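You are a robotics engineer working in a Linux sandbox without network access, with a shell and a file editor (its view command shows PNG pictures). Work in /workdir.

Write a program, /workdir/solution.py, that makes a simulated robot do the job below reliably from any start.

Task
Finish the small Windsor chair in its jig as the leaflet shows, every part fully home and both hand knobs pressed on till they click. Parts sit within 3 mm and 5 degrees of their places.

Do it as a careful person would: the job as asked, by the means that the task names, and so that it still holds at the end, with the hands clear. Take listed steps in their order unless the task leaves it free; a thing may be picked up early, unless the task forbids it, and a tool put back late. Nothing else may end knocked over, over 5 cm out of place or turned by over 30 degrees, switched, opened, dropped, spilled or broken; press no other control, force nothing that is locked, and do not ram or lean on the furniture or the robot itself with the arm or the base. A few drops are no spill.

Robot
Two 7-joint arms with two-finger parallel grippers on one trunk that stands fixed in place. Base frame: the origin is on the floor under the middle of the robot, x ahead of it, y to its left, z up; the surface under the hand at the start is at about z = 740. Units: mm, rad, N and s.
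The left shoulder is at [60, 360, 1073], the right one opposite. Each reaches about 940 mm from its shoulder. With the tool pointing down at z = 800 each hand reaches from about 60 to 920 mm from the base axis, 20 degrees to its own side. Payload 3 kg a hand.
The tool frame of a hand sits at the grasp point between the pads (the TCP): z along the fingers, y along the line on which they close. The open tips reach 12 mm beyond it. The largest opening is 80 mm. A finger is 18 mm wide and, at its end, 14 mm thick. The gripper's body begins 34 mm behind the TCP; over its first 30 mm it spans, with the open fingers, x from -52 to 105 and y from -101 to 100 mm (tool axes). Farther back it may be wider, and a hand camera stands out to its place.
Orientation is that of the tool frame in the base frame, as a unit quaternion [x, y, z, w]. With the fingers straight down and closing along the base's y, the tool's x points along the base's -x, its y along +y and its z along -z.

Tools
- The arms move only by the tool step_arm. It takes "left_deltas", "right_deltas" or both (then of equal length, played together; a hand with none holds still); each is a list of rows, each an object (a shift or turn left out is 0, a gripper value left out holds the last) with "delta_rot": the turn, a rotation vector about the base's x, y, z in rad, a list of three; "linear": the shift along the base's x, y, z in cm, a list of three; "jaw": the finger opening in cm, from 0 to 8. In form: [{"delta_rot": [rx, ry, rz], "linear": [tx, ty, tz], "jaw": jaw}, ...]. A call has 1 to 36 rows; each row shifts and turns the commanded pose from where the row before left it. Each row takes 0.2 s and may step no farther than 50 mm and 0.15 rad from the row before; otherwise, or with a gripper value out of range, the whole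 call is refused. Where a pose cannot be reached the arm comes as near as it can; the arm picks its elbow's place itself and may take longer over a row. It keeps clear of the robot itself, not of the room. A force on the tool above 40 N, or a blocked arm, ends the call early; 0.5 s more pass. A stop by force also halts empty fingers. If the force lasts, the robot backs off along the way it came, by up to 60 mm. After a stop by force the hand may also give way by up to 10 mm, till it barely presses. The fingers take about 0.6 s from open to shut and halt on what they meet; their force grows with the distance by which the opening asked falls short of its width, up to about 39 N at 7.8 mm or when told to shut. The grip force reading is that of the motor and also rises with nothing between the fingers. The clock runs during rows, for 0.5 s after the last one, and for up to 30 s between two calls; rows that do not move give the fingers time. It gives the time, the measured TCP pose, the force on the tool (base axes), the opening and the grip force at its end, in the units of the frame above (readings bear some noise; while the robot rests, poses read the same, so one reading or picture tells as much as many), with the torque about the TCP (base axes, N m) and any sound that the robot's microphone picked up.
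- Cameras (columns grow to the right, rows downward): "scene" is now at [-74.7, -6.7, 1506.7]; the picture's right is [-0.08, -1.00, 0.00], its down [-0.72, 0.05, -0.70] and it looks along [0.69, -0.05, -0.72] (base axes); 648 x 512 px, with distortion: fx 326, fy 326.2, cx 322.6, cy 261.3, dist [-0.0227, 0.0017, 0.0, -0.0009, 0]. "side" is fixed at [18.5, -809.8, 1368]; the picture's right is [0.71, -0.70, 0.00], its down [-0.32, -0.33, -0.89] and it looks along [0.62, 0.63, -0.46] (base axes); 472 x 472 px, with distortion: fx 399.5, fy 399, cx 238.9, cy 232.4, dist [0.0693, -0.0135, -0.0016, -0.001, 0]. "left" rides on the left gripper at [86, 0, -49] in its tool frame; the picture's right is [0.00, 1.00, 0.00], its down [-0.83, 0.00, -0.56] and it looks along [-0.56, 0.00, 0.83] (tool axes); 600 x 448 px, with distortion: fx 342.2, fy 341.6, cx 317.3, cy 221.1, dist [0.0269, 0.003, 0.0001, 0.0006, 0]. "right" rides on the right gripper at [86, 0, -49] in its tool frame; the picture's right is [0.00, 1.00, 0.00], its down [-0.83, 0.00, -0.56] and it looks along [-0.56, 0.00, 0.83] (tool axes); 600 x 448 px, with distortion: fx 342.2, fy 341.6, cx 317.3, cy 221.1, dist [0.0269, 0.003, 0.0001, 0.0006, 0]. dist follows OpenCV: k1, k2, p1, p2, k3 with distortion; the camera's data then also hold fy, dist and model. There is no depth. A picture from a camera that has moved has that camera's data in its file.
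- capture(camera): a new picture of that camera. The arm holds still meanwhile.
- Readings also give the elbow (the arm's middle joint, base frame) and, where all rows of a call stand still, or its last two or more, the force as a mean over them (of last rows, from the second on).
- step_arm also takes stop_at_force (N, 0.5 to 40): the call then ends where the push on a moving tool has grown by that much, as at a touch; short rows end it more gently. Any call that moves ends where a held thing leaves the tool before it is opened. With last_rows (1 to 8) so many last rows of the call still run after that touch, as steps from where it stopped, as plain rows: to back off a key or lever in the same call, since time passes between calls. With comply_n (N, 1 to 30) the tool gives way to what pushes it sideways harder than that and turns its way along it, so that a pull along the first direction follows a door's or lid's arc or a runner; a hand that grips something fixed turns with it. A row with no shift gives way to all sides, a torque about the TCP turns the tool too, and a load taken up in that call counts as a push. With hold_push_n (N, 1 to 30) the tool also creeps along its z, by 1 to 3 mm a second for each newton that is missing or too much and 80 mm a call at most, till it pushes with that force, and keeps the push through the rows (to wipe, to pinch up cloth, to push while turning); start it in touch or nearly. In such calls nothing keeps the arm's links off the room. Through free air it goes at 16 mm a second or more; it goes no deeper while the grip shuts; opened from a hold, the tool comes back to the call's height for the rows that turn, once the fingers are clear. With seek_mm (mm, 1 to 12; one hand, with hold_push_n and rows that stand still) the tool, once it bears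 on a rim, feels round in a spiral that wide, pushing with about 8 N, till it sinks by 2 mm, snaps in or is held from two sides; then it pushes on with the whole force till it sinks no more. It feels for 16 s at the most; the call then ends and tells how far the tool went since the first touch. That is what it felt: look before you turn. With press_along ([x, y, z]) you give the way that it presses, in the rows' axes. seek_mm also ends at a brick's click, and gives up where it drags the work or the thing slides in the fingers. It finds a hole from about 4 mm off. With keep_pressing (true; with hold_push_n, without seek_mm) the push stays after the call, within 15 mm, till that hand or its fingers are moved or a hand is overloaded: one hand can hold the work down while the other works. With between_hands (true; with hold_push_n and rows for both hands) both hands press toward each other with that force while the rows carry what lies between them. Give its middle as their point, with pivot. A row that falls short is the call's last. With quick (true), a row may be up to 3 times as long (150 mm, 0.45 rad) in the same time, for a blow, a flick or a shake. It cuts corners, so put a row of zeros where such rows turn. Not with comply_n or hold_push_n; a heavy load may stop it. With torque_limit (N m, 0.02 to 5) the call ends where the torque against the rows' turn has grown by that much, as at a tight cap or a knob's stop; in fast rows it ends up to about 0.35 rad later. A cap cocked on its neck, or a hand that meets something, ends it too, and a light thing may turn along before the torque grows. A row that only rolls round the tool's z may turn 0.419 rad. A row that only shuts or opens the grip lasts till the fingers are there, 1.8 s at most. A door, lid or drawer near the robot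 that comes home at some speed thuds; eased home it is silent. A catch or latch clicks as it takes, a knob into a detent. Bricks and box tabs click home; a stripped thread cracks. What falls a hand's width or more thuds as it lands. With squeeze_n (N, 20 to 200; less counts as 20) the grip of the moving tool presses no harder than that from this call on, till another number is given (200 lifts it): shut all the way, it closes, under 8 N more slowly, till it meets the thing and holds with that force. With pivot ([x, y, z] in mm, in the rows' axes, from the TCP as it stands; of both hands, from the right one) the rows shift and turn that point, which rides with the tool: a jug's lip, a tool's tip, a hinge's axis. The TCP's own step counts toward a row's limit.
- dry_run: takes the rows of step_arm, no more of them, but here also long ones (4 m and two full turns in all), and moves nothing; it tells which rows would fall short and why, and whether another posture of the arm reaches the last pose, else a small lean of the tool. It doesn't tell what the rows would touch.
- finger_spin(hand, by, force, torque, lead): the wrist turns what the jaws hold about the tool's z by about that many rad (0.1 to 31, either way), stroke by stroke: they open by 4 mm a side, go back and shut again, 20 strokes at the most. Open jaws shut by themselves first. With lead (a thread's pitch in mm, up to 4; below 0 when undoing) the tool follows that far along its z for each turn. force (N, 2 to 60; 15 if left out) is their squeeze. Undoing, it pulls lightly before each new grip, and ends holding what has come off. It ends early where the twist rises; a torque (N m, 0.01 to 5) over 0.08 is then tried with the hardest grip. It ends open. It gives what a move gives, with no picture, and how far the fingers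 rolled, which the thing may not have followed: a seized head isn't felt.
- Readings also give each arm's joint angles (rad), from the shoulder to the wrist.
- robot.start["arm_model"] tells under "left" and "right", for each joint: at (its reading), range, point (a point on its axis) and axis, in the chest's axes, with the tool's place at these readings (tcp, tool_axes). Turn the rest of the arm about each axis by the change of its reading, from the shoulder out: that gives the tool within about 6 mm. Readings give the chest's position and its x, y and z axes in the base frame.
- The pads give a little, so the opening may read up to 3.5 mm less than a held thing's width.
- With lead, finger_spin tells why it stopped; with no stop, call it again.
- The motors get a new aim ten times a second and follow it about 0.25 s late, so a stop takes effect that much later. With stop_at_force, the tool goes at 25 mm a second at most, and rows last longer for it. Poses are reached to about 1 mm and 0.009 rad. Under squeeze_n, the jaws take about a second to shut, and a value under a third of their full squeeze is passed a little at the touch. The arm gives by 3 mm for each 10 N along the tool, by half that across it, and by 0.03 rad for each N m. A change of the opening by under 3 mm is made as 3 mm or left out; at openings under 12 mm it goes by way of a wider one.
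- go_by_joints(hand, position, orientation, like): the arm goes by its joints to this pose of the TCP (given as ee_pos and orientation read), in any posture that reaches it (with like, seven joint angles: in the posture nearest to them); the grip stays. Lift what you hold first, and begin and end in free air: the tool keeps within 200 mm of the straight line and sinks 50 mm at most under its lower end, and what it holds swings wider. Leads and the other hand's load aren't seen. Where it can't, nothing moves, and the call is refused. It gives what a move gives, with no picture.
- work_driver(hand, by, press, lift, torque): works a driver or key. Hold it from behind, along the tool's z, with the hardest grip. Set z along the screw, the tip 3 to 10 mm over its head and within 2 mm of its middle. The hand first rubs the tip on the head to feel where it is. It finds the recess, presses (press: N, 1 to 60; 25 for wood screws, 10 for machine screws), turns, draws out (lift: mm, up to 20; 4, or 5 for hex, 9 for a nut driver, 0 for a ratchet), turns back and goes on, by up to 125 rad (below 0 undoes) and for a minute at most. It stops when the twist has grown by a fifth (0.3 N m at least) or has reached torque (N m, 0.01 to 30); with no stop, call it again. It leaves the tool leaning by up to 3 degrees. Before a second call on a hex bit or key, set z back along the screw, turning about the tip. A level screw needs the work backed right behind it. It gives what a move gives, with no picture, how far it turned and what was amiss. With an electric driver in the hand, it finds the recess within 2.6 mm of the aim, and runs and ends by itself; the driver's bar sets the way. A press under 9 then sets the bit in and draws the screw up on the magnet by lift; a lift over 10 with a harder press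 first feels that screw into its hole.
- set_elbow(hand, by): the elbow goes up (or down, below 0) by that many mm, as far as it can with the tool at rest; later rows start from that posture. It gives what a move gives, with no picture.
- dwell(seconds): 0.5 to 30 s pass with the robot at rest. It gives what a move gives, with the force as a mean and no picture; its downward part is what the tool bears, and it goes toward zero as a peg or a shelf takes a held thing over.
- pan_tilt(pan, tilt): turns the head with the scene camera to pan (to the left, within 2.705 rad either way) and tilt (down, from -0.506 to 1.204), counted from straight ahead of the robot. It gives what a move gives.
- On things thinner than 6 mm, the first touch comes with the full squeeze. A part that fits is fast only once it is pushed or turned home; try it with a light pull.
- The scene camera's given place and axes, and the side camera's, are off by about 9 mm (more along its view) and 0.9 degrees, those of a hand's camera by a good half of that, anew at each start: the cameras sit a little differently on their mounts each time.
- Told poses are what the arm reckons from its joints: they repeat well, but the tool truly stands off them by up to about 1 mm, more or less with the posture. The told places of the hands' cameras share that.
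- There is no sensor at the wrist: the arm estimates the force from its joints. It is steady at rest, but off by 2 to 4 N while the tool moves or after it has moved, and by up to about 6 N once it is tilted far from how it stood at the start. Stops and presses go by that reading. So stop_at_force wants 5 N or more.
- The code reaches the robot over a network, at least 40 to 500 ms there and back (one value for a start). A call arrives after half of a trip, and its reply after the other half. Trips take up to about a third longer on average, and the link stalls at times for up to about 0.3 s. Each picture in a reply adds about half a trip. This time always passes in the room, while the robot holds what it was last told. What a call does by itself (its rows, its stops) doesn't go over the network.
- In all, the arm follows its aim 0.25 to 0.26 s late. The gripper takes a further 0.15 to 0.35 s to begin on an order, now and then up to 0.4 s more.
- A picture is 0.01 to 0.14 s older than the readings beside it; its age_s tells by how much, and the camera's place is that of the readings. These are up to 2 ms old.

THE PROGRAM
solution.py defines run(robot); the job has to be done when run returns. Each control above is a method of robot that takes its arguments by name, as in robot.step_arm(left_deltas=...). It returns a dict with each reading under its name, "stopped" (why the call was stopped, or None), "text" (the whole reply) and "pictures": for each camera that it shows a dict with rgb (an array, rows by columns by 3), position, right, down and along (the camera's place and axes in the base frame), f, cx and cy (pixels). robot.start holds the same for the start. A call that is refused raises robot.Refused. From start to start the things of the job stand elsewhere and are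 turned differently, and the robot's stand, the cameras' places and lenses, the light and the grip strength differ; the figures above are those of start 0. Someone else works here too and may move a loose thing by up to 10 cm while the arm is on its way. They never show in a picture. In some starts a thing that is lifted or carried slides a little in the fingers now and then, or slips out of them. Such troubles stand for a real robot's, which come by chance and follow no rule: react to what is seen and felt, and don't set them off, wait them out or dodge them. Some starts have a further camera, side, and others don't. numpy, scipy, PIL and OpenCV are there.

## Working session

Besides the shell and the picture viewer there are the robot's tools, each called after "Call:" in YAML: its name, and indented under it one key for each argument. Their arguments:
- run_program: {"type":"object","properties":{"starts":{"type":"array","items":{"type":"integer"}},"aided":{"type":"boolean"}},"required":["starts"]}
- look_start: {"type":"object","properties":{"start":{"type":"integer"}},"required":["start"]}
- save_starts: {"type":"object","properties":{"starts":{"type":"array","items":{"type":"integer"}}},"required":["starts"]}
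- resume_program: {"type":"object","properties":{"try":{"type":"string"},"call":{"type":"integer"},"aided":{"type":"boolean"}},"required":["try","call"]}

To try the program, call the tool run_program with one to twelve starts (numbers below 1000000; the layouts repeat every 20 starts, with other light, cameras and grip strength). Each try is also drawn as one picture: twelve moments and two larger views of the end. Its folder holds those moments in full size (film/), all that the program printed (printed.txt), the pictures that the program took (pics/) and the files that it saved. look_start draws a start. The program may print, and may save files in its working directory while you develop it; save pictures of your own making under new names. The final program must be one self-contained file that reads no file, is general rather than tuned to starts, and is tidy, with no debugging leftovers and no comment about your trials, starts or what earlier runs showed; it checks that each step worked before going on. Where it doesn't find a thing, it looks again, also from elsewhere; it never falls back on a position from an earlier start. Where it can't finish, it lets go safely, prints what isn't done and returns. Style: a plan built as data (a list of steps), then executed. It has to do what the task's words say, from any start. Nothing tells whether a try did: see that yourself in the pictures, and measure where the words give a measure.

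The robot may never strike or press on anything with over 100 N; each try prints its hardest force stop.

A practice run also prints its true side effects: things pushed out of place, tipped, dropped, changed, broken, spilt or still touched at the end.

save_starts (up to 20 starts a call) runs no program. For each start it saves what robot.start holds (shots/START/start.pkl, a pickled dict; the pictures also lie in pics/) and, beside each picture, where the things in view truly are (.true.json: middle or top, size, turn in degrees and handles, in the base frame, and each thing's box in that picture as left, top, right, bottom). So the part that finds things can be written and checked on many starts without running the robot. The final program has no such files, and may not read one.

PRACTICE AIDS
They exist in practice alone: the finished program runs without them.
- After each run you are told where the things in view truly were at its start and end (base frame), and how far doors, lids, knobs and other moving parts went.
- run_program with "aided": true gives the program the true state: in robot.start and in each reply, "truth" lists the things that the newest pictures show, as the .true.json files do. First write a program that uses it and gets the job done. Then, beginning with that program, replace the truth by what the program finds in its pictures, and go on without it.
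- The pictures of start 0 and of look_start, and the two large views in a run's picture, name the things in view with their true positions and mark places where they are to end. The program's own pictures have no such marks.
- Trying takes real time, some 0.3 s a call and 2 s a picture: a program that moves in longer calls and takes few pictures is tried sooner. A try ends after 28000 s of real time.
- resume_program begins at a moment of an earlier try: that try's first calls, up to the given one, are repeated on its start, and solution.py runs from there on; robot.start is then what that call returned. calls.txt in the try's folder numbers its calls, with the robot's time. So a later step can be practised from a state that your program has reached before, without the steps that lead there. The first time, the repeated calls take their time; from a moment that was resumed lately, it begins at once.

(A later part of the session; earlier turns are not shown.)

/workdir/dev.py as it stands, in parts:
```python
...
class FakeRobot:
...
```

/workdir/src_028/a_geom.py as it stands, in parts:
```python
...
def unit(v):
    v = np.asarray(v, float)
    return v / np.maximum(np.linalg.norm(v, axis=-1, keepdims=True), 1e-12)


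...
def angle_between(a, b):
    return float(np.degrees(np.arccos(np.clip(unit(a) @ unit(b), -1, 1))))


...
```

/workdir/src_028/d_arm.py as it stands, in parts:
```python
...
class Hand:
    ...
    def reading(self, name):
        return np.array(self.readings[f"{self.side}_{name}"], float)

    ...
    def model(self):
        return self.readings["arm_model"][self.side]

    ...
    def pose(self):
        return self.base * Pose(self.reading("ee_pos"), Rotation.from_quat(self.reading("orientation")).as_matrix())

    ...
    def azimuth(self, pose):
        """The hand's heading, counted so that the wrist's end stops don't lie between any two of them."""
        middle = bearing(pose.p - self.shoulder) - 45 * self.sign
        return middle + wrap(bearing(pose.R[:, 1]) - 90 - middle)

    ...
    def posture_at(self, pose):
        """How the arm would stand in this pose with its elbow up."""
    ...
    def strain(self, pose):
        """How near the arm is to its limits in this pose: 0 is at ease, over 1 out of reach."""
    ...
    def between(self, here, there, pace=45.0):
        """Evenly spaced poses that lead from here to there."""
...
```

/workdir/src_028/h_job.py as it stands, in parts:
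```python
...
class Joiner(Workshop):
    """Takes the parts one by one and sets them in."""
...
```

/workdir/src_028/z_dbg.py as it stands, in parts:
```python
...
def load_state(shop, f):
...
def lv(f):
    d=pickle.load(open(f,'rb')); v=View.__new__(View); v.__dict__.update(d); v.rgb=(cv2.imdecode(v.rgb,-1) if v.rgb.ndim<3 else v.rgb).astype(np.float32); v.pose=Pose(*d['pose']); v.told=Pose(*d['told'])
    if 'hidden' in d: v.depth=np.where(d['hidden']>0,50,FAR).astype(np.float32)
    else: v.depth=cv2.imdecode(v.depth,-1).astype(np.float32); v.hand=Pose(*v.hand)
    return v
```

Call:
run_program:
  starts: [232,233,208,250,251,252,253,254,255,256]

```text
start 232: the program ran to its end; ended at 831 s after 814 calls; force stops 0; side effects: none; picture: runs/028_start232/film.png
truly, at the start (base frame, mm): long spindle middle [611.0, 227.0, 835.0], turned -93.0 degrees; long spindle middle [609.0, 182.0, 835.0], turned -93.0 degrees; long spindle middle [606.0, 137.0, 835.0], turned -93.0 degrees; long spindle middle [604.0, 92.0, 835.0], turned -93.0 degrees; long spindle middle [601.0, 48.0, 835.0], turned -93.0 degrees; short spindle middle [555.0, 208.0, 789.0], turned -93.0 degrees; short spindle middle [553.0, 163.0, 789.0], turned -93.0 degrees; short spindle middle [550.0, 118.0, 789.0], turned -93.0 degrees; short spindle middle [548.0, 73.0, 789.0], turned -93.0 degrees; arm post middle [499.0, 188.0, 793.0], turned -93.0 degrees; arm post middle [494.0, 98.0, 793.0], turned -93.0 degrees; bent arm rail middle [609.0, -470.0, 754.0], turned 88.0 degrees; curved crest rail middle [411.0, -514.0, 755.0], turned 146.0 degrees; walnut leg wedge middle [388.0, 130.0, 759.0], turned -85.0 degrees; walnut leg wedge middle [392.0, 90.0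, 759.0], turned -85.0 degrees; walnut leg wedge middle [396.0, 50.0, 759.0], turned -85.0 degrees
truly, at the end (base frame, mm): long spindle middle [662.0, -118.0, 946.0], turned -119.0 degrees; long spindle middle [646.0, -92.0, 946.0], turned -116.0 degrees; long spindle middle [668.0, -148.0, 946.0], turned -164.0 degrees; long spindle middle [663.0, -179.0, 946.0], turned -95.0 degrees; long spindle middle [648.0, -205.0, 946.0], turned -136.0 degrees; short spindle middle [621.0, -227.0, 900.0], turned 7.0 degrees; short spindle middle [619.0, -71.0, 900.0], turned 7.0 degrees; short spindle middle [587.0, -237.0, 900.0], turned -15.0 degrees; arm post middle [543.0, -62.0, 904.0], turned -111.0 degrees; arm post middle [545.0, -238.0, 904.0], turned -104.0 degrees; bent arm rail middle [601.0, -149.0, 937.0], turned -89.0 degrees; curved crest rail middle [411.0, -514.0, 755.0], turned 146.0 degrees; walnut leg wedge middle [521.0, -98.0, 878.0], turned -89.0 degrees; walnut leg wedge middle [523.0, -202.0, 878.0], turned -89.0 degrees; walnut leg wedge middle [606.0, -113.0, 878.0], turned -89.0 degrees; walnut leg wedge middle [607.0, -185.0, 877.0], turned -89.0 degrees
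hand knob 1 of 2: the right hand didn't arrive
hand knob 1 of 2: the right hand didn't arrive
hand knob 1 of 2: the right hand didn't arrive
hand knob 1 of 2: the right hand didn't arrive
hand knob 1 of 2: the right hand didn't arrive
hand knob 1 of 2: the right hand didn't arrive
hand knob 1 of 2: the right hand didn't arrive
hand knob 1 of 2: the right hand didn't arrive
hand knob 1 of 2: the right hand didn't arrive
hand knob 1 of 2: the right hand didn't arrive
hand knob 1 of 2: the right hand didn't arrive
hand knob 1 of 2: the right hand didn't arrive
hand knob 1 of 2: the right hand didn't arrive
hand knob 1 of 2: the right hand didn't arrive
TROUBLE hand knob 1 of 2 hand knob 1 of 2 failed 14 times
While withdrawing: the right hand didn't arrive

start 233: the program ran to its end; ended at 852 s after 669 calls; force stops 0; side effects: none; picture: runs/028_start233/film.png
truly, at the start (base frame, mm): long spindle middle [664.0, 256.0, 835.0], turned -104.0 degrees; long spindle middle [653.0, 212.0, 835.0], turned -104.0 degrees; long spindle middle [642.0, 169.0, 835.0], turned -104.0 degrees; long spindle middle [631.0, 125.0, 835.0], turned -104.0 degrees; long spindle middle [620.0, 81.0, 835.0], turned -104.0 degrees; short spindle middle [605.0, 247.0, 789.0], turned -104.0 degrees; short spindle middle [594.0, 204.0, 789.0], turned -104.0 degrees; short spindle middle [584.0, 160.0, 789.0], turned -104.0 degrees; short spindle middle [573.0, 116.0, 789.0], turned -104.0 degrees; arm post middle [547.0, 239.0, 793.0], turned -104.0 degrees; arm post middle [525.0, 152.0, 793.0], turned -104.0 degrees; bent arm rail middle [621.0, -368.0, 758.0], turned -88.0 degrees; curved crest rail middle [435.0, -495.0, 755.0], turned -165.0 degrees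; walnut leg wedge middle [417.0, 284.0, 759.0], turned -93.0 degrees; walnut leg wedge middle [415.0, 244.0, 759.0], turned -93.0 degrees; walnut leg wedge middle [412.0, 204.0, 759.0], turned -93.0 degrees
truly, at the end (base frame, mm): long spindle middle [646.0, -44.0, 946.0], turned -123.0 degrees; long spindle middle [661.0, -70.0, 946.0], turned -163.0 degrees; long spindle middle [667.0, -100.0, 946.0], turned -167.0 degrees; long spindle middle [661.0, -130.0, 946.0], turned 166.0 degrees; long spindle middle [646.0, -157.0, 946.0], turned -143.0 degrees; short spindle middle [619.0, -179.0, 900.0], turned 29.0 degrees; short spindle middle [618.0, -22.0, 900.0], turned -5.0 degrees; short spindle middle [585.0, -188.0, 900.0], turned -11.0 degrees; arm post middle [542.0, -13.0, 905.0], turned -128.0 degrees; arm post middle [543.0, -189.0, 904.0], turned -101.0 degrees; bent arm rail middle [600.0, -100.0, 937.0], turned -90.0 degrees; curved crest rail middle [649.0, -101.0, 1035.0], turned -91.0 degrees; walnut leg wedge middle [520.0, -49.0, 878.0], turned -90.0 degrees; walnut leg wedge middle [521.0, -153.0, 878.0], turned -89.0 degrees; walnut leg wedge middle [604.0, -65.0, 877.0], turned -90.0 degrees; walnut leg wedge middle [605.0, -136.0, 877.0], turned -90.0 degrees
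DONE

start 208: the program ran to its end; ended at 1103 s after 747 calls; force stops 0; side effects: none; picture: runs/028_start208/film.png
truly, at the start (base frame, mm): long spindle middle [558.0, 395.0, 835.0], turned -83.0 degrees; long spindle middle [564.0, 351.0, 835.0], turned -83.0 degrees; long spindle middle [570.0, 306.0, 835.0], turned -83.0 degrees; long spindle middle [576.0, 262.0, 835.0], turned -83.0 degrees; long spindle middle [582.0, 217.0, 835.0], turned -83.0 degrees; short spindle middle [507.0, 366.0, 789.0], turned -83.0 degrees; short spindle middle [513.0, 321.0, 789.0], turned -83.0 degrees; short spindle middle [518.0, 277.0, 789.0], turned -83.0 degrees; short spindle middle [524.0, 232.0, 789.0], turned -83.0 degrees; arm post middle [455.0, 337.0, 793.0], turned -83.0 degrees; arm post middle [467.0, 247.0, 793.0], turned -83.0 degrees; bent arm rail middle [613.0, -265.0, 749.0], turned 95.0 degrees; curved crest rail middle [391.0, -397.0, 755.0], turned 3.0 degrees; walnut leg wedge middle [352.0, 324.0, 759.0], turned -93.0 degrees; walnut leg wedge middle [350.0, 284.0, 759.0], turned -93.0 degrees; walnut leg wedge middle [347.0, 244.0, 759.0], turned -93.0 degrees
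truly, at the end (base frame, mm): long spindle middle [616.0, 0.0, 946.0], turned -116.0 degrees; long spindle middle [611.0, 30.0, 946.0], turned -101.0 degrees; long spindle middle [596.0, 57.0, 946.0], turned -110.0 degrees; long spindle middle [611.0, -30.0, 946.0], turned 161.0 degrees; long spindle middle [596.0, -57.0, 946.0], turned -80.0 degrees; short spindle middle [568.0, -78.0, 900.0], turned 33.0 degrees; short spindle middle [568.0, 78.0, 900.0], turned 10.0 degrees; short spindle middle [534.0, 88.0, 900.0], turned -118.0 degrees; short spindle middle [534.0, -88.0, 900.0], turned -40.0 degrees; arm post middle [492.0, 88.0, 904.0], turned -104.0 degrees; arm post middle [492.0, -88.0, 904.0], turned -99.0 degrees; bent arm rail middle [549.0, 0.0, 937.0], turned -90.0 degrees; curved crest rail middle [599.0, 0.0, 1035.0], turned -90.0 degrees; walnut leg wedge middle [470.0, 52.0, 878.0], turned -90.0 degrees; walnut leg wedge middle [470.0, -52.0, 878.0], turned -90.0 degrees; walnut leg wedge middle [554.0, 36.0, 877.0], turned -90.0 degrees
wedge 3 of 4: the wedge isn't where it was
DONE

start 250: the program ran to its end; ended at 996 s after 702 calls; force stops 0; side effects: none; picture: runs/028_start250/film.png
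truly, at the start (base frame, mm): long spindle middle [685.0, 253.0, 835.0], turned -99.0 degrees; long spindle middle [678.0, 209.0, 835.0], turned -99.0 degrees; long spindle middle [671.0, 164.0, 835.0], turned -99.0 degrees; long spindle middle [665.0, 120.0, 835.0], turned -99.0 degrees; long spindle middle [658.0, 75.0, 835.0], turned -99.0 degrees; short spindle middle [627.0, 239.0, 789.0], turned -99.0 degrees; short spindle middle [620.0, 195.0, 789.0], turned -99.0 degrees; short spindle middle [614.0, 150.0, 789.0], turned -99.0 degrees; short spindle middle [607.0, 106.0, 789.0], turned -99.0 degrees; arm post middle [569.0, 225.0, 793.0], turned -99.0 degrees; arm post middle [556.0, 136.0, 793.0], turned -99.0 degrees; bent arm rail middle [605.0, -422.0, 752.0], turned -171.0 degrees; curved crest rail middle [441.0, -397.0, 755.0], turned -92.0 degrees; walnut leg wedge middle [377.0, 218.0, 759.0], turned -127.0 degrees; walnut leg wedge middle [353.0, 186.0, 759.0], turned -127.0 degrees; walnut hand knob middle [351.0, -389.0, 748.0], turned 78.0 degrees
truly, at the end (base frame, mm): long spindle middle [596.0, -43.0, 946.0], turned -127.0 degrees; long spindle middle [611.0, -70.0, 946.0], turned -157.0 degrees; long spindle middle [617.0, -100.0, 946.0], turned 178.0 degrees; long spindle middle [611.0, -130.0, 946.0], turned 160.0 degrees; long spindle middle [596.0, -156.0, 946.0], turned -156.0 degrees; short spindle middle [568.0, -178.0, 900.0], turned 25.0 degrees; short spindle middle [568.0, -21.0, 900.0], turned 6.0 degrees; short spindle middle [534.0, -12.0, 900.0], turned -112.0 degrees; short spindle middle [535.0, -188.0, 900.0], turned -42.0 degrees; arm post middle [492.0, -12.0, 904.0], turned -127.0 degrees; arm post middle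 [492.0, -188.0, 904.0], turned -101.0 degrees; bent arm rail middle [549.0, -100.0, 937.0], turned -90.0 degrees; curved crest rail middle [599.0, -100.0, 1035.0], turned -90.0 degrees; walnut leg wedge middle [470.0, -48.0, 878.0], turned -90.0 degrees; walnut leg wedge middle [470.0, -152.0, 878.0], turned -90.0 degrees; walnut leg wedge middle [554.0, -64.0, 877.0], turned -90.0 degrees
arm rail: the arm rail isn't where it was
DONE

start 251: the program ran to its end; ended at 886 s after 668 calls; force stops 0; side effects: none; picture: runs/028_start251/film.png
truly, at the start (base frame, mm): long spindle middle [735.0, 253.0, 835.0], turned -92.0 degrees; long spindle middle [734.0, 208.0, 835.0], turned -92.0 degrees; long spindle middle [732.0, 163.0, 835.0], turned -92.0 degrees; long spindle middle [731.0, 118.0, 835.0], turned -92.0 degrees; long spindle middle [730.0, 73.0, 835.0], turned -92.0 degrees; short spindle middle [679.0, 232.0, 789.0], turned -92.0 degrees; short spindle middle [678.0, 187.0, 789.0], turned -92.0 degrees; short spindle middle [677.0, 142.0, 789.0], turned -92.0 degrees; short spindle middle [676.0, 97.0, 789.0], turned -92.0 degrees; arm post middle [624.0, 211.0, 793.0], turned -92.0 degrees; arm post middle [621.0, 121.0, 793.0], turned -92.0 degrees; bent arm rail middle [694.0, -383.0, 749.0], turned 60.0 degrees; curved crest rail middle [464.0, -330.0, 755.0], turned -93.0 degrees; walnut leg wedge middle [498.0, 271.0, 759.0], turned -88.0 degrees; walnut leg wedge middle [499.0, 231.0, 759.0], turned -88.0 degrees; walnut leg wedge middle [500.0, 191.0, 759.0], turned -88.0 degrees
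truly, at the end (base frame, mm): long spindle middle [710.0, -70.0, 946.0], turned -125.0 degrees; long spindle middle [695.0, -44.0, 946.0], turned -112.0 degrees; long spindle middle [716.0, -100.0, 946.0], turned -165.0 degrees; long spindle middle [710.0, -130.0, 946.0], turned 179.0 degrees; long spindle middle [695.0, -157.0, 946.0], turned -136.0 degrees; short spindle middle [667.0, -179.0, 900.0], turned 6.0 degrees; short spindle middle [667.0, -22.0, 900.0], turned -8.0 degrees; short spindle middle [634.0, -188.0, 900.0], turned -7.0 degrees; arm post middle [591.0, -12.0, 904.0], turned -109.0 degrees; arm post middle [591.0, -188.0, 905.0], turned -95.0 degrees; bent arm rail middle [649.0, -100.0, 937.0], turned -90.0 degrees; curved crest rail middle [698.0, -101.0, 1035.0], turned -90.0 degrees; walnut leg wedge middle [569.0, -152.0, 878.0], turned -90.0 degrees; walnut leg wedge middle [653.0, -64.0, 877.0], turned -90.0 degrees; walnut leg wedge middle [653.0, -136.0, 877.0], turned -90.0 degrees; walnut hand knob middle [591.0, -188.0, 952.0], turned -16.0 degrees
DONE

start 252: the program ran to its end; ended at 853 s after 699 calls; force stops 0; side effects: none; picture: runs/028_start252/film.png
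truly, at the start (base frame, mm): long spindle middle [611.0, 227.0, 835.0], turned -93.0 degrees; long spindle middle [609.0, 182.0, 835.0], turned -93.0 degrees; long spindle middle [606.0, 137.0, 835.0], turned -93.0 degrees; long spindle middle [604.0, 92.0, 835.0], turned -93.0 degrees; long spindle middle [601.0, 48.0, 835.0], turned -93.0 degrees; short spindle middle [555.0, 208.0, 789.0], turned -93.0 degrees; short spindle middle [553.0, 163.0, 789.0], turned -93.0 degrees; short spindle middle [550.0, 118.0, 789.0], turned -93.0 degrees; short spindle middle [548.0, 73.0, 789.0], turned -93.0 degrees; arm post middle [499.0, 188.0, 793.0], turned -93.0 degrees; arm post middle [494.0, 98.0, 793.0], turned -93.0 degrees; bent arm rail middle [609.0, -470.0, 754.0], turned 88.0 degrees; curved crest rail middle [411.0, -514.0, 755.0], turned 146.0 degrees; walnut leg wedge middle [388.0, 130.0, 759.0], turned -85.0 degrees; walnut leg wedge middle [392.0, 90.0, 759.0], turned -85.0 degrees; walnut leg wedge middle [396.0, 50.0, 759.0], turned -85.0 degrees
truly, at the end (base frame, mm): long spindle middle [661.0, -120.0, 946.0], turned -121.0 degrees; long spindle middle [646.0, -93.0, 946.0], turned -120.0 degrees; long spindle middle [667.0, -150.0, 946.0], turned -165.0 degrees; long spindle middle [661.0, -180.0, 946.0], turned -96.0 degrees; long spindle middle [646.0, -207.0, 946.0], turned -136.0 degrees; short spindle middle [618.0, -228.0, 900.0], turned 8.0 degrees; short spindle middle [618.0, -71.0, 900.0], turned 4.0 degrees; short spindle middle [584.0, -238.0, 900.0], turned -17.0 degrees; short spindle middle [584.0, -62.0, 900.0], turned -83.0 degrees; arm post middle [542.0, -62.0, 904.0], turned -110.0 degrees; arm post middle [542.0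, -238.0, 904.0], turned -98.0 degrees; bent arm rail middle [600.0, -150.0, 937.0], turned -90.0 degrees; curved crest rail middle [649.0, -150.0, 1035.0], turned -91.0 degrees; walnut leg wedge middle [520.0, -98.0, 878.0], turned -90.0 degrees; walnut leg wedge middle [520.0, -202.0, 878.0], turned -90.0 degrees; walnut leg wedge middle [604.0, -114.0, 877.0], turned -90.0 degrees
DONE

start 253: the program ran to its end; ended at 933 s after 673 calls; force stops 0; side effects: none; picture: runs/028_start253/film.png
truly, at the start (base frame, mm): long spindle middle [664.0, 256.0, 835.0], turned -104.0 degrees; long spindle middle [653.0, 212.0, 835.0], turned -104.0 degrees; long spindle middle [642.0, 169.0, 835.0], turned -104.0 degrees; long spindle middle [631.0, 125.0, 835.0], turned -104.0 degrees; long spindle middle [620.0, 81.0, 835.0], turned -104.0 degrees; short spindle middle [605.0, 247.0, 789.0], turned -104.0 degrees; short spindle middle [594.0, 204.0, 789.0], turned -104.0 degrees; short spindle middle [584.0, 160.0, 789.0], turned -104.0 degrees; short spindle middle [573.0, 116.0, 789.0], turned -104.0 degrees; arm post middle [547.0, 239.0, 793.0], turned -104.0 degrees; arm post middle [525.0, 152.0, 793.0], turned -104.0 degrees; bent arm rail middle [621.0, -368.0, 758.0], turned -88.0 degrees; curved crest rail middle [435.0, -495.0, 755.0], turned -165.0 degrees; walnut leg wedge middle [417.0, 284.0, 759.0], turned -93.0 degrees; walnut leg wedge middle [415.0, 244.0, 759.0], turned -93.0 degrees; walnut leg wedge middle [412.0, 204.0, 759.0], turned -93.0 degrees
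truly, at the end (base frame, mm): long spindle middle [646.0, -44.0, 946.0], turned -121.0 degrees; long spindle middle [661.0, -71.0, 946.0], turned -157.0 degrees; long spindle middle [666.0, -101.0, 946.0], turned -172.0 degrees; long spindle middle [661.0, -131.0, 946.0], turned 167.0 degrees; long spindle middle [645.0, -157.0, 946.0], turned -152.0 degrees; short spindle middle [618.0, -179.0, 900.0], turned 25.0 degrees; short spindle middle [618.0, -22.0, 900.0], turned 17.0 degrees; short spindle middle [584.0, -188.0, 900.0], turned -9.0 degrees; short spindle middle [585.0, -12.0, 900.0], turned -89.0 degrees; arm post middle [542.0, -12.0, 904.0], turned -128.0 degrees; arm post middle [542.0, -188.0, 904.0], turned -98.0 degrees; bent arm rail middle [599.0, -100.0, 937.0], turned -90.0 degrees; curved crest rail middle [648.0, -101.0, 1035.0], turned -92.0 degrees; walnut leg wedge middle [520.0, -49.0, 878.0], turned -90.0 degrees; walnut leg wedge middle [520.0, -153.0, 878.0], turned -90.0 degrees; walnut leg wedge middle [604.0, -64.0, 877.0], turned -90.0 degrees
DONE

start 254: the program ran to its end; ended at 1094 s after 707 calls; force stops 0; side effects: none; picture: runs/028_start254/film.png
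truly, at the start (base frame, mm): long spindle middle [543.0, 323.0, 835.0], turned -88.0 degrees; long spindle middle [545.0, 278.0, 835.0], turned -88.0 degrees; long spindle middle [546.0, 233.0, 835.0], turned -88.0 degrees; long spindle middle [548.0, 188.0, 835.0], turned -88.0 degrees; long spindle middle [549.0, 143.0, 835.0], turned -88.0 degrees; short spindle middle [489.0, 298.0, 789.0], turned -88.0 degrees; short spindle middle [491.0, 253.0, 789.0], turned -88.0 degrees; short spindle middle [492.0, 208.0, 789.0], turned -88.0 degrees; short spindle middle [494.0, 164.0, 789.0], turned -88.0 degrees; arm post middle [435.0, 274.0, 793.0], turned -88.0 degrees; arm post middle [438.0, 184.0, 793.0], turned -88.0 degrees; bent arm rail middle [592.0, -384.0, 756.0], turned 173.0 degrees; curved crest rail middle [421.0, -296.0, 755.0], turned -74.0 degrees; walnut leg wedge middle [338.0, 286.0, 759.0], turned -73.0 degrees; walnut leg wedge middle [349.0, 247.0, 759.0], turned -73.0 degrees; walnut leg wedge middle [361.0, 209.0, 759.0], turned -73.0 degrees
truly, at the end (base frame, mm): long spindle middle [611.0, -80.0, 946.0], turned -136.0 degrees; long spindle middle [617.0, -50.0, 946.0], turned -116.0 degrees; long spindle middle [611.0, -20.0, 946.0], turned -100.0 degrees; long spindle middle [596.0, 7.0, 946.0], turned -98.0 degrees; long spindle middle [596.0, -107.0, 946.0], turned -73.0 degrees; short spindle middle [568.0, -128.0, 900.0], turned 23.0 degrees; short spindle middle [568.0, 28.0, 900.0], turned 6.0 degrees; short spindle middle [534.0, 38.0, 900.0], turned -121.0 degrees; short spindle middle [534.0, -138.0, 900.0], turned -41.0 degrees; arm post middle [492.0, 38.0, 904.0], turned -111.0 degrees; arm post middle [492.0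, -138.0, 904.0], turned -100.0 degrees; bent arm rail middle [549.0, -50.0, 937.0], turned -90.0 degrees; curved crest rail middle [599.0, -50.0, 1035.0], turned -90.0 degrees; walnut leg wedge middle [470.0, 2.0, 878.0], turned -90.0 degrees; walnut leg wedge middle [470.0, -102.0, 878.0], turned -90.0 degrees; walnut leg wedge middle [554.0, -86.0, 877.0], turned -90.0 degrees
DONE

start 255: the program ran to its end; ended at 1023 s after 731 calls; force stops 0; side effects: none; picture: runs/028_start255/film.png
truly, at the start (base frame, mm): long spindle middle [500.0, 433.0, 835.0], turned -68.0 degrees; long spindle middle [517.0, 391.0, 835.0], turned -68.0 degrees; long spindle middle [534.0, 349.0, 835.0], turned -68.0 degrees; long spindle middle [550.0, 308.0, 835.0], turned -68.0 degrees; long spindle middle [567.0, 266.0, 835.0], turned -68.0 degrees; short spindle middle [457.0, 392.0, 789.0], turned -68.0 degrees; short spindle middle [474.0, 350.0, 789.0], turned -68.0 degrees; short spindle middle [491.0, 308.0, 789.0], turned -68.0 degrees; short spindle middle [508.0, 266.0, 789.0], turned -68.0 degrees; arm post middle [415.0, 350.0, 793.0], turned -68.0 degrees; arm post middle [448.0, 267.0, 793.0], turned -68.0 degrees; bent arm rail middle [534.0, -245.0, 758.0], turned -93.0 degrees; curved crest rail middle [334.0, -166.0, 755.0], turned -62.0 degrees; walnut leg wedge middle [306.0, 419.0, 759.0], turned -88.0 degrees; walnut leg wedge middle [307.0, 380.0, 759.0], turned -88.0 degrees; walnut leg wedge middle [308.0, 340.0, 759.0], turned -88.0 degrees
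truly, at the end (base frame, mm): long spindle middle [546.0, 107.0, 946.0], turned -124.0 degrees; long spindle middle [561.0, 80.0, 946.0], turned -158.0 degrees; long spindle middle [566.0, 50.0, 946.0], turned 177.0 degrees; long spindle middle [561.0, 20.0, 946.0], turned -42.0 degrees; long spindle middle [545.0, -7.0, 946.0], turned -70.0 degrees; short spindle middle [518.0, -29.0, 900.0], turned 42.0 degrees; short spindle middle [518.0, 128.0, 900.0], turned 8.0 degrees; short spindle middle [484.0, -38.0, 900.0], turned -15.0 degrees; arm post middle [442.0, -38.0, 905.0], turned -99.0 degrees; arm post middle [442.0, 138.0, 905.0], turned -98.0 degrees; bent arm rail middle [499.0, 50.0, 937.0], turned -90.0 degrees; curved crest rail middle [549.0, 50.0, 1035.0], turned -90.0 degrees; walnut leg wedge middle [420.0, 102.0, 878.0], turned -90.0 degrees; walnut leg wedge middle [420.0, -2.0, 878.0], turned -90.0 degrees; walnut leg wedge middle [504.0, 86.0, 877.0], turned -90.0 degrees; walnut leg wedge middle [504.0, 14.0, 877.0], turned -90.0 degrees
DONE

start 256: the program ran to its end; ended at 1116 s after 678 calls; force stops 0; side effects: none; picture: runs/028_start256/film.png
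truly, at the start (base frame, mm): long spindle middle [579.0, 332.0, 835.0], turned -75.0 degrees; long spindle middle [591.0, 289.0, 835.0], turned -75.0 degrees; long spindle middle [602.0, 245.0, 835.0], turned -75.0 degrees; long spindle middle [614.0, 202.0, 835.0], turned -75.0 degrees; long spindle middle [625.0, 158.0, 835.0], turned -75.0 degrees; short spindle middle [532.0, 296.0, 789.0], turned -75.0 degrees; short spindle middle [543.0, 253.0, 789.0], turned -75.0 degrees; short spindle middle [555.0, 209.0, 789.0], turned -75.0 degrees; short spindle middle [566.0, 166.0, 789.0], turned -75.0 degrees; arm post middle [484.0, 260.0, 793.0], turned -75.0 degrees; arm post middle [508.0, 174.0, 793.0], turned -75.0 degrees; bent arm rail middle [655.0, -363.0, 751.0], turned -128.0 degrees; curved crest rail middle [485.0, -330.0, 755.0], turned -90.0 degrees; walnut leg wedge middle [408.0, 323.0, 759.0], turned -90.0 degrees; walnut leg wedge middle [408.0, 283.0, 759.0], turned -90.0 degrees; walnut leg wedge middle [408.0, 243.0, 759.0], turned -90.0 degrees
truly, at the end (base frame, mm): long spindle middle [661.0, -80.0, 946.0], turned -135.0 degrees; long spindle middle [666.0, -50.0, 946.0], turned -114.0 degrees; long spindle middle [661.0, -20.0, 946.0], turned -98.0 degrees; long spindle middle [646.0, 6.0, 946.0], turned -91.0 degrees; long spindle middle [645.0, -107.0, 946.0], turned -66.0 degrees; short spindle middle [618.0, -129.0, 900.0], turned 39.0 degrees; short spindle middle [618.0, 28.0, 900.0], turned 18.0 degrees; short spindle middle [584.0, -138.0, 900.0], turned -11.0 degrees; short spindle middle [584.0, 38.0, 900.0], turned 31.0 degrees; arm post middle [542.0, 38.0, 905.0], turned -91.0 degrees; arm post middle [542.0,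 -138.0, 904.0], turned -67.0 degrees; bent arm rail middle [599.0, -50.0, 937.0], turned -90.0 degrees; curved crest rail middle [648.0, -51.0, 1035.0], turned -90.0 degrees; walnut leg wedge middle [520.0, 2.0, 878.0], turned -90.0 degrees; walnut leg wedge middle [604.0, -14.0, 877.0], turned -90.0 degrees; walnut leg wedge middle [520.0, -102.0, 878.0], turned -90.0 degrees
DONE
```

```bash
cd /workdir && grep -n "== arm rail" runs/028_start232/log.txt && awk '/== arm rail/{f=1} f' runs/028_start232/log.txt | cut -c1-260 | head -70
```

```text
269:[545 677s cpu60] == arm rail right cost 2.94 tilt 0 [ 0. 88.  7.] az -2 180 
[545 677s cpu60] == arm rail right cost 2.94 tilt 0 [ 0. 88.  7.] az -2 180 
[552 686s cpu61] before grip 0.76 [ 0.65  0.25 -1.41] p552
[556 689s cpu61] before grip 0.98 [-0.11 -0.17 -0.28] p556
[557 690s cpu61] gripped right [  80.24 -409.42 -117.25] F [0.4 0.8 0.6] T [-0.18  0.12  0.13] open 20.60
[558 692s cpu61] lifted right [  79.75 -408.42  -77.35] F [0.8 0.1 0.1] T [0.02 0.15 0.07] open 20.60
[564 706s cpu64]   anchor 0.00 [0. 0. 0.] p563
[564 706s cpu64]   anchor 1.00 [-0.51 -0.23  0.56] p564
[564 706s cpu65] in hand 0.91 [ -1.1  -0.6 182.9] yaw -0.1 lean [ 4.1 -0.5] moved [-1.05 -1.04 -1.65  0.39  4.07 -0.16] [0.92, 0.93, 0.88]
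[570 711s cpu65]   anchor 0.91 [ 0.19 -0.01 -0.11] p569
[570 711s cpu66]   anchor 0.93 [-0.47 -0.22  0.55] p570
[570 711s cpu67] in hand 0.89 [ -0.2  -0.2 186.3] yaw 0.3 lean [1.1 0. ] moved [-0.31  0.17  0.92  0.03  1.18  0.  ] [0.89, 0.94, 0.85]
[573 720s cpu67] lowered -0.28 [ 0.8 -0.3  3.4]
[574 722s cpu67] pushed 15 {} 0.09 [-0.9 -0.5 13.5] 20.60
[578 725s cpu67]   anchor 0.69 [ 0.05 -0.19 -0.02] p577
[578 725s cpu67]   anchor 0.80 [-0.34 -0.06  0.14] p578
[578 725s cpu67] set 0.83 [-0.6 -0.5 56. ] yaw -0.2 lean [-0.1  0.1] off [-0.56 -0.51 -0.01] [0.81, 0.9, 0.77]
[578 725s cpu67] STATE 16
[581 733s cpu68]   elbow right 64.50 [ 0.24 -0.36  0.23  2.6   0.2   1.04  0.43] [-2.19  5.89  0.06]
[586 740s cpu69] inspect hand knob 0.82 [-171.3  -23.2 -135. ] yaw -0.1 lean [-0. -0.] [ 0.21  0.04 -0.  ] ['p583', 'p586']
[586 740s cpu70] == hand knob 1 of 2 right cost 1.43 tilt 0 [ 0.  0. 14.] az 20 10 
[589 744s cpu70]   elbow right -117.70 [ 0.    0.59  0.67  2.26  2.39 -0.53 -2.23] [102.79 126.81   0.06]
[590 746s cpu70]   elbow right -96.75 [ 0.17  0.54  0.46  2.22  2.63 -0.48 -2.47] [122.49 117.98  -0.12]
[593 750s cpu70]   elbow left -66.37 [ 0.72 -0.27  0.36  2.39 -0.42  0.54  0.89] [-8.33 -1.64 -4.06]
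[595 750s cpu70] before grip 0.84 [-0.26 -0.16  0.17] p595
[599 753s cpu70] before grip 0.84 [ 0.21 -0.07 -0.37] p599
[600 754s cpu70] gripped right [-171.22  -23.29 -121.29] F [1.  1.  0.2] T [-0.11  0.17  0.1 ] open 19.20
[601 756s cpu70] lifted right [-171.51  -22.89  -81.69] F [ 0.3 -0.6  0.1] T [-0.16  0.09 -0.02] open 19.20
[604 761s cpu71]   elbow left 114.50 [-0.02 -0.51 -0.17  2.37 -0.09  1.28 -0.15] [-1.41  7.22  0.09]
[605 761s cpu71]   dry right (row 2: joint 5, 6 at its end (1 is at the shoulder); short by 13.0 mm of 9 gap 100 100 strain 0.74 [-171.61  -23.09   -9.89] [ 0.15  0.55  0.49  2.22  2.6  -0.49 -2.43]
[606 761s cpu71]   dry right (row 2: joint 5, 6 at its end (1 is at the shoulder); short by 13.0 mm of 10 gap 100 100 strain 0.74 [-171.61  -23.09   -9.89] [ 0.15  0.55  0.49  2.22  2.6  -0.49 -2.43]
[607 761s cpu71]   dry right (row 2: joint 5, 6 at its end (1 is at the shoulder); short by 23.0 mm of 10 gap 100 100 strain 0.74 [-171.61  -23.09    2.11] [ 0.15  0.55  0.49  2.22  2.6  -0.49 -2.43]
[608 761s cpu71]   dry right (row 2: joint 5, 6 at its end (1 is at the shoulder); short by 14.0 mm of 9 gap 100 100 strain 0.74 [-171.61  -23.09   -6.89] [ 0.15  0.55  0.49  2.22  2.6  -0.49 -2.43]
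[609 761s cpu71]   dry right (row 2: joint 5, 6 at its end (1 is at the shoulder); short by 23.0 mm of 11 gap 100 100 strain 0.74 [-171.61  -23.09    2.11] [ 0.15  0.55  0.49  2.22  2.6  -0.49 -2.43]
[610 761s cpu71]   dry right (row 3: joint 5, 6 at its end (1 is at the shoulder); short by 40.0 mm of 11 gap 100 100 strain 0.91 [-155.29  -98.45   15.61] [ 0.15  0.55  0.49  2.22  2.6  -0.49 -2.43]
[611 761s cpu71]   dry right (row 3: joint 5, 6 at its end (1 is at the shoulder); short by 43.0 mm of 11 gap 100 100 strain 0.89 [-159.64  -78.35   13.61] [ 0.15  0.55  0.49  2.22  2.6  -0.49 -2.43]
[612 761s cpu71]   dry right (row 3: joint 5, 6 at its end (1 is at the shoulder); short by 42.0 mm of 12 gap 100 100 strain 0.82 [-165.63  -50.72    7.86] [ 0.15  0.55  0.49  2.22  2.6  -0.49 -2.43]
[613 761s cpu71]   dry right (row 3: joint 5, 6 at its end (1 is at the shoulder); short by 31.0 mm of 12 gap 100 100 strain 0.73 [-171.61  -23.09    8.11] [ 0.15  0.55  0.49  2.22  2.6  -0.49 -2.43]
[614 761s cpu72]   dry right (row 2: joint 5, 6 at its end (1 is at the shoulder); short by 21.0 mm of 12 gap 100 100 strain 0.74 [-171.61  -23.09   -1.89] [ 0.15  0.55  0.49  2.22  2.6  -0.49 -2.43]
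[614 761s cpu72]   no way to park right
[615 764s cpu72]   ! right step_arm [-171.9   -22.99  -23.49] F [-0.7 -0.1  0.4] open 19.20 ['right hand out of reach, approached as far as the arm can: row 2 (row 2: joint 5, 6 at its end (1 is at the shoulder); short by 32.0 mm and 0.0 rad)']
[615 764s cpu72]   unwind refused the robot refused go_by_joints: it found no way there; nothing moved
[616 765s cpu72]   ! right step_arm [-170.8   -30.59  -17.59] F [ 0.6 -0.4 -0.5] open 19.20 ['right hand out of reach, approached as far as the arm can: row 1 (row 1: joint 5, 6 at its end (1 is at the shoulder); short by 32.0 mm and 0.035 rad)']
[616 765s cpu72] RETRY hand knob 1 of 2 the right hand didn't arrive
[616 765s cpu72] STATE retry
[617 765s cpu72]   dry right (row 1: joint 5, 6 at its end (1 is at the shoulder); short by 35.0 mm of 9 gap 100 100 strain 0.87 [-164.24  -60.46   14.99] [ 0.13  0.37  0.44  2.23  2.86 -0.58 -2.71]
[618 765s cpu72]   dry right (row 1: joint 5, 6 at its end (1 is at the shoulder); short by 26.0 mm of 10 gap 100 100 strain 0.78 [-170.8   -30.59   12.41] [ 0.13  0.37  0.44  2.23  2.86 -0.58 -2.71]
[619 765s cpu72]   dry right (row 1: joint 5, 6 at its end (1 is at the shoulder); short by 26.0 mm of 11 gap 100 100 strain 0.78 [-170.8   -30.59   12.41] [ 0.13  0.37  0.44  2.23  2.86 -0.58 -2.71]
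[620 765s cpu72]   dry right (row 1: joint 5, 6 at its end (1 is at the shoulder); short by 26.0 mm of 11 gap 100 100 strain 0.78 [-170.8   -30.59   12.41] [ 0.13  0.37  0.44  2.23  2.86 -0.58 -2.71]
[621 765s cpu72]   dry right (row 1: joint 5, 6 at its end (1 is at the shoulder); short by 36.0 mm of 11 gap 100 100 strain 0.77 [-170.8   -30.59   22.41] [ 0.13  0.37  0.44  2.23  2.86 -0.58 -2.71]
[622 765s cpu72]   dry right (row 1: joint 5, 6 at its end (1 is at the shoulder); short by 35.0 mm of 9 gap 100 100 strain 0.87 [-164.24  -60.46   14.99] [ 0.13  0.37  0.44  2.23  2.86 -0.58 -2.71]
[623 765s cpu72]   dry right (row 1: joint 5, 6 at its end (1 is at the shoulder); short by 26.0 mm of 10 gap 100 100 strain 0.78 [-170.8   -30.59   12.41] [ 0.13  0.37  0.44  2.23  2.86 -0.58 -2.71]
[624 765s cpu72]   dry right (row 1: joint 5, 6 at its end (1 is at the shoulder); short by 26.0 mm of 11 gap 100 100 strain 0.78 [-170.8   -30.59   12.41] [ 0.13  0.37  0.44  2.23  2.86 -0.58 -2.71]
[625 765s cpu72]   dry right (row 1: joint 5, 6 at its end (1 is at the shoulder); short by 26.0 mm of 11 gap 100 100 strain 0.78 [-170.8   -30.59   12.41] [ 0.13  0.37  0.44  2.23  2.86 -0.58 -2.71]
[626 765s cpu72]   dry right (row 1: joint 5, 6 at its end (1 is at the shoulder); short by 36.0 mm of 11 gap 100 100 strain 0.77 [-170.8   -30.59   22.41] [ 0.13  0.37  0.44  2.23  2.86 -0.58 -2.71]
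[626 765s cpu72]   no way to park right
[627 768s cpu72]   ! right step_arm [-171.9   -31.69  -13.39] F [ 0.3 -0.4 -0.9] open 19.20 ['right hand out of reach, approached as far as the arm can: row 1 (row 1: joint 5, 6 at its end (1 is at the shoulder); short by 38.0 mm and 0.0 rad)']
[627 768s cpu72]   unwind refused the robot refused go_by_joints: it found no way there; nothing moved
[628 769s cpu72]   ! right step_arm [-171.1   -38.89   -6.69] F [ 1.1 -1.1 -0.6] open 19.20 ['right hand out of reach, approached as far as the arm can: row 1 (row 1: joint 5, 6 at its end (1 is at the shoulder); short by 34.0 mm and 0.035 rad)']
[628 769s cpu72] RETRY hand knob 1 of 2 the right hand didn't arrive
[628 769s cpu72] STATE retry
[629 769s cpu72]   dry right (row 1: joint 5, 6 at its end (1 is at the shoulder); short by 34.0 mm of 9 gap 100 100 strain 0.96 [-164.5   -67.84   24.68] [ 0.08  0.33  0.47  2.27  2.88 -0.57 -2.73]
[630 769s cpu72]   dry right (row 1: joint 5, 6 at its end (1 is at the shoulder); short by 26.0 mm of 10 gap 100 100 strain 0.89 [-171.1   -38.89   23.31] [ 0.08  0.33  0.47  2.27  2.88 -0.57 -2.73]
[631 769s cpu72]   dry right (row 1: joint 5, 6 at its end (1 is at the shoulder); short by 26.0 mm of 10 gap 100 100 strain 0.89 [-171.1   -38.89   23.31] [ 0.08  0.33  0.47  2.27  2.88 -0.57 -2.73]
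[632 769s cpu72]   dry right (row 1: joint 5, 6 at its end (1 is at the shoulder); short by 26.0 mm of 11 gap 100 100 strain 0.89 [-171.1   -38.89   23.31] [ 0.08  0.33  0.47  2.27  2.88 -0.57 -2.73]
[633 769s cpu72]   dry right (row 1: joint 5, 6 at its end (1 is at the shoulder); short by 36.0 mm of 10 gap 100 100 strain 0.88 [-171.1   -38.89   33.31] [ 0.08  0.33  0.47  2.27  2.88 -0.57 -2.73]
[634 769s cpu72]   dry right (row 1: joint 5, 6 at its end (1 is at the shoulder); short by 34.0 mm of 9 gap 100 100 strain 0.96 [-164.5   -67.84   24.68] [ 0.08  0.33  0.47  2.27  2.88 -0.57 -2.73]
[635 769s cpu72]   dry right (row 1: joint 5, 6 at its end (1 is at the shoulder); short by 26.0 mm of 10 gap 100 100 strain 0.89 [-171.1   -38.89   23.31] [ 0.08  0.33  0.47  2.27  2.88 -0.57 -2.73]
[636 769s cpu72]   dry right (row 1: joint 5, 6 at its end (1 is at the shoulder); short by 26.0 mm of 10 gap 100 100 strain 0.89 [-171.1   -38.89   23.31] [ 0.08  0.33  0.47  2.27  2.88 -0.57 -2.73]
[637 769s cpu72]   dry right (row 1: joint 5, 6 at its end (1 is at the shoulder); short by 26.0 mm of 11 gap 100 100 strain 0.89 [-171.1   -38.89   23.31] [ 0.08  0.33  0.47  2.27  2.88 -0.57 -2.73]
[638 769s cpu72]   dry right (row 1: joint 5, 6 at its end (1 is at the shoulder); short by 36.0 mm of 10 gap 100 100 strain 0.88 [-171.1   -38.89   33.31] [ 0.08  0.33  0.47  2.27  2.88 -0.57 -2.73]
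```

View /workdir/runs/028_start232/film.png

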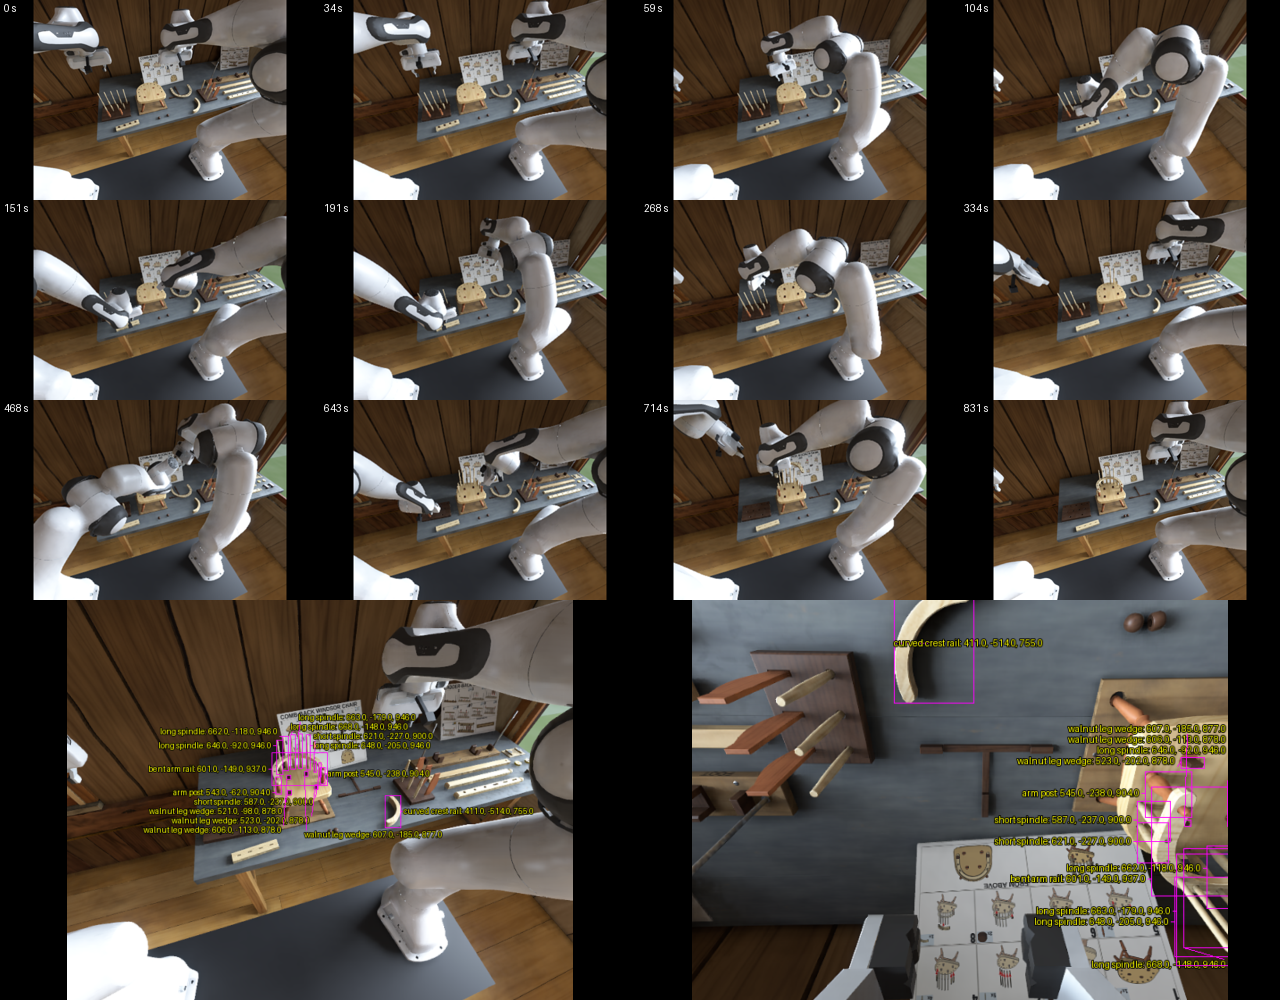

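```bash
cd /workdir && sed -n 578,592p runs/028_start232/calls.txt | cut -c1-200; cat > t.py <<'E'
from dev import *
sh=Joiner(FakeRobot()); sh.want_earlier=False; s=load_state(sh,'runs/028_start232/state578.pkl')
h=sh.hands[1]
print(h.model['range'], h.model['at'])
print(h.pose.p,h.reading('joint angles'))
for t in ('p583','p586','p595'):
    v=lv(f'runs/028_start232/{t}.pkl'); p=v.hand; po=h.posture_at(p)
    print(t,v.side,p.p,'az',h.azimuth(p),'tilt',angle_between(p.R[:,2],-Z),'strain',h.strain(p),'q6',angle_between(p.R[:,2],po.forearm))
a,b=lv('runs/028_start232/p586.pkl').hand,lv('runs/028_start232/p595.pkl').hand
for p in h.between(a,b):
    po=h.posture_at(p); line=po.wrist-h.shoulder; sw=unit((-line[1],line[0],0))
    print(p.p,round(h.azimuth(p)),round(angle_between(p.R[:,2],-Z)),'strain %.2f'%h.strain(p),'q6 %.0f'%angle_between(p.R[:,2],po.forearm),'raised %.2f roll %.2f'%(np.cross(p.R[:,2],po.forearm)@sw,h.sign*po.flat@sw))
E
python t.py; grep -h "elbow" runs/02[578]_*/log.txt | awk -F'[][]' '{split($4,a," "); if (a[6]<0.1) print}' | cut -c1-150 | head -40
```

```text
578 725.2 s capture
579 726.4 s dry_run
580 732.2 s step_arm
581 733.4 s set_elbow
582 735.1 s step_arm
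583 735.2 s capture
584 736.9 s dry_run
585 740.2 s step_arm
586 740.3 s capture
587 741.3 s dry_run
588 743.3 s step_arm
589 744.4 s set_elbow
590 745.5 s set_elbow
591 745.9 s dry_run
592 748.5 s step_arm
[[-2.86234, 2.86234], [-1.72788, 1.72788], [-2.86234, 2.86234], [0.10472, 3.03687], [-2.86234, 2.86234], [-0.57596, 3.12414], [-3.64774, 2.07694]] [0.21956, 0.22794, 0.07959, 1.62508, -0.01868, 1.28858, 0.30247]
[ 1.04 89.19 96.17] [ 0.03  0.23  0.53  2.1  -0.24  0.78 -2.43]
p583 right [-173.2   -22.79  -20.39] az -5.849869908942793 tilt 9.074180589262376 strain 0.38873452804100167 q6 32.05297292318753
p586 right [-191.31  -51.69  -49.28] az 54.2843760692264 tilt 20.61029570315137 strain 0.5674541449763296 q6 6.450154248779274
p595 right [-171.51  -23.09  -81.19] az 20.142783636660283 tilt 0.11780438981582203 strain 0.6242016910792941 q6 9.517782312448233
[-188.01  -46.92  -54.6 ] 49 17 strain 0.47 q6 3 raised 0.02 roll 0.30
[-184.71  -42.16  -59.92] 43 14 strain 0.55 q6 1 raised 0.02 roll 0.03
[-181.41  -37.39  -65.24] 37 10 strain 0.93 q6 4 raised 0.06 roll -0.61
[-178.11  -32.62  -70.55] 32 7 strain 1.03 q6 1 raised 0.01 roll -0.99
[-174.81  -27.86  -75.87] 26 3 strain 0.83 q6 5 raised -0.08 roll -1.00
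[-171.51  -23.09  -81.19] 20 0 strain 0.62 q6 10 raised -0.17 roll -1.00
[180 205s cpu32]   elbow left -96.52 [ 0.27  0.24 -0.28  2.88 -0.47 -0.35  0.21] [-104.1   119.94  -48.74]
[604 940s cpu103]   elbow right 110.57 [ 0.77  0.22 -0.6   2.77  2.42  0.08 -2.14] [-34.    73.49 -10.75]
[589 773s cpu98]   elbow right 68.93 [-1.73 -0.24  2.15  2.99 -0.23 -0.33  0.6 ] [-119.68    7.72  -43.92]
[590 774s cpu98]   elbow right 68.34 [-1.73 -0.24  2.15  2.99 -0.23 -0.33  0.6 ] [-119.68    7.72  -43.92]
[168 234s cpu37]   elbow left -179.91 [-1.2  -0.24  2.06  2.75  2.34  0.07 -1.87] [-97.02 -90.87 -19.42]
[169 235s cpu37]   elbow left -66.27 [-1.81 -0.15  2.49  2.65  2.84 -0.02 -2.58] [-39.8  -76.1   -1.78]
[234 330s cpu54]   elbow left -86.56 [-1.2  -0.21  2.05  2.75  2.36  0.06 -1.91] [-93.38 -85.63 -18.5 ]
[297 431s cpu73]   elbow left -125.29 [-1.22 -0.27  2.08  2.75  2.33  0.09 -1.85] [-97.91 -86.2  -20.92]
[298 432s cpu73]   elbow left -75.17 [-1.55 -0.2   2.32  2.69  2.59  0.02 -2.22] [-67.15 -84.32 -10.55]
[270 340s cpu76]   elbow right 194.84 [-0.1  -0.27  1.35  2.73  2.84  0.08 -2.4 ] [-79.82  48.45  -9.43]
[271 341s cpu76]   elbow right 82.53 [-0.1  -0.27  1.35  2.73  2.84  0.08 -2.4 ] [-79.96  48.22  -9.64]
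[643 800s cpu86]   elbow left -120.70 [ 1.67  0.52 -0.9   2.54 -1.12 -0.04  2.07] [-16.25  10.98  -7.25]
[644 801s cpu86]   elbow left -120.85 [ 1.67  0.52 -0.9   2.54 -1.12 -0.04  2.07] [-16.25  10.98  -7.25]
[647 831s cpu85]   elbow right -85.21 [-1.42  0.36  0.87  2.66 -2.24 -0.04  1.31] [ -19.95 -168.77  -28.61]
[648 832s cpu85]   elbow right -85.04 [-1.42  0.36  0.87  2.66 -2.24 -0.04  1.31] [ -19.95 -168.77  -28.61]
[589 744s cpu70]   elbow right -117.70 [ 0.    0.59  0.67  2.26  2.39 -0.53 -2.23] [102.79 126.81   0.06]
[590 746s cpu70]   elbow right -96.75 [ 0.17  0.54  0.46  2.22  2.63 -0.48 -2.47] [122.49 117.98  -0.12]
[587 749s cpu69]   elbow right 194.19 [-1.15 -0.18  1.92  2.92  0.94 -0.14 -0.08] [-96.49  99.83 -39.33]
[588 750s cpu69]   elbow right 54.86 [-1.15 -0.17  1.92  2.93  0.94 -0.14 -0.08] [-97.01  99.43 -39.53]
[590 752s cpu69]   elbow right 45.36 [-1.81 -0.21  2.47  2.96  0.45 -0.28  0.31] [-121.85   53.72  -47.75]
[591 753s cpu69]   elbow right 45.40 [-1.81 -0.21  2.47  2.96  0.45 -0.28  0.31] [-121.85   53.72  -47.75]
[602 768s cpu72]   elbow right -61.44 [ 0.28  0.29  0.26  2.61  1.6   0.   -1.92] [1.91 0.36 0.8 ]
[582 707s cpu71]   elbow right -162.43 [-0.81  0.3   1.2   3.01  0.25 -0.29 -0.87] [-59.35 -85.75 -39.53]
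[583 708s cpu71]   elbow right -95.05 [-0.81  0.3   1.2   3.01  0.25 -0.29 -0.87] [-59.36 -85.84 -39.58]
[593 824s cpu71]   elbow right 75.90 [-0.97 -0.23  1.45  3.   -0.2  -0.14  0.79] [-77.32  27.46 -30.27]
[594 825s cpu71]   elbow right 75.39 [-0.97 -0.23  1.45  3.   -0.2  -0.14  0.79] [-77.33  27.56 -30.27]
[596 827s cpu71]   elbow right 92.03 [-1.51 -0.3   1.99  2.98 -0.26 -0.27  0.86] [-100.63   11.63  -38.67]
[597 828s cpu71]   elbow right 92.03 [-1.51 -0.3   1.99  2.98 -0.26 -0.27  0.86] [-100.19   11.49  -38.65]
```

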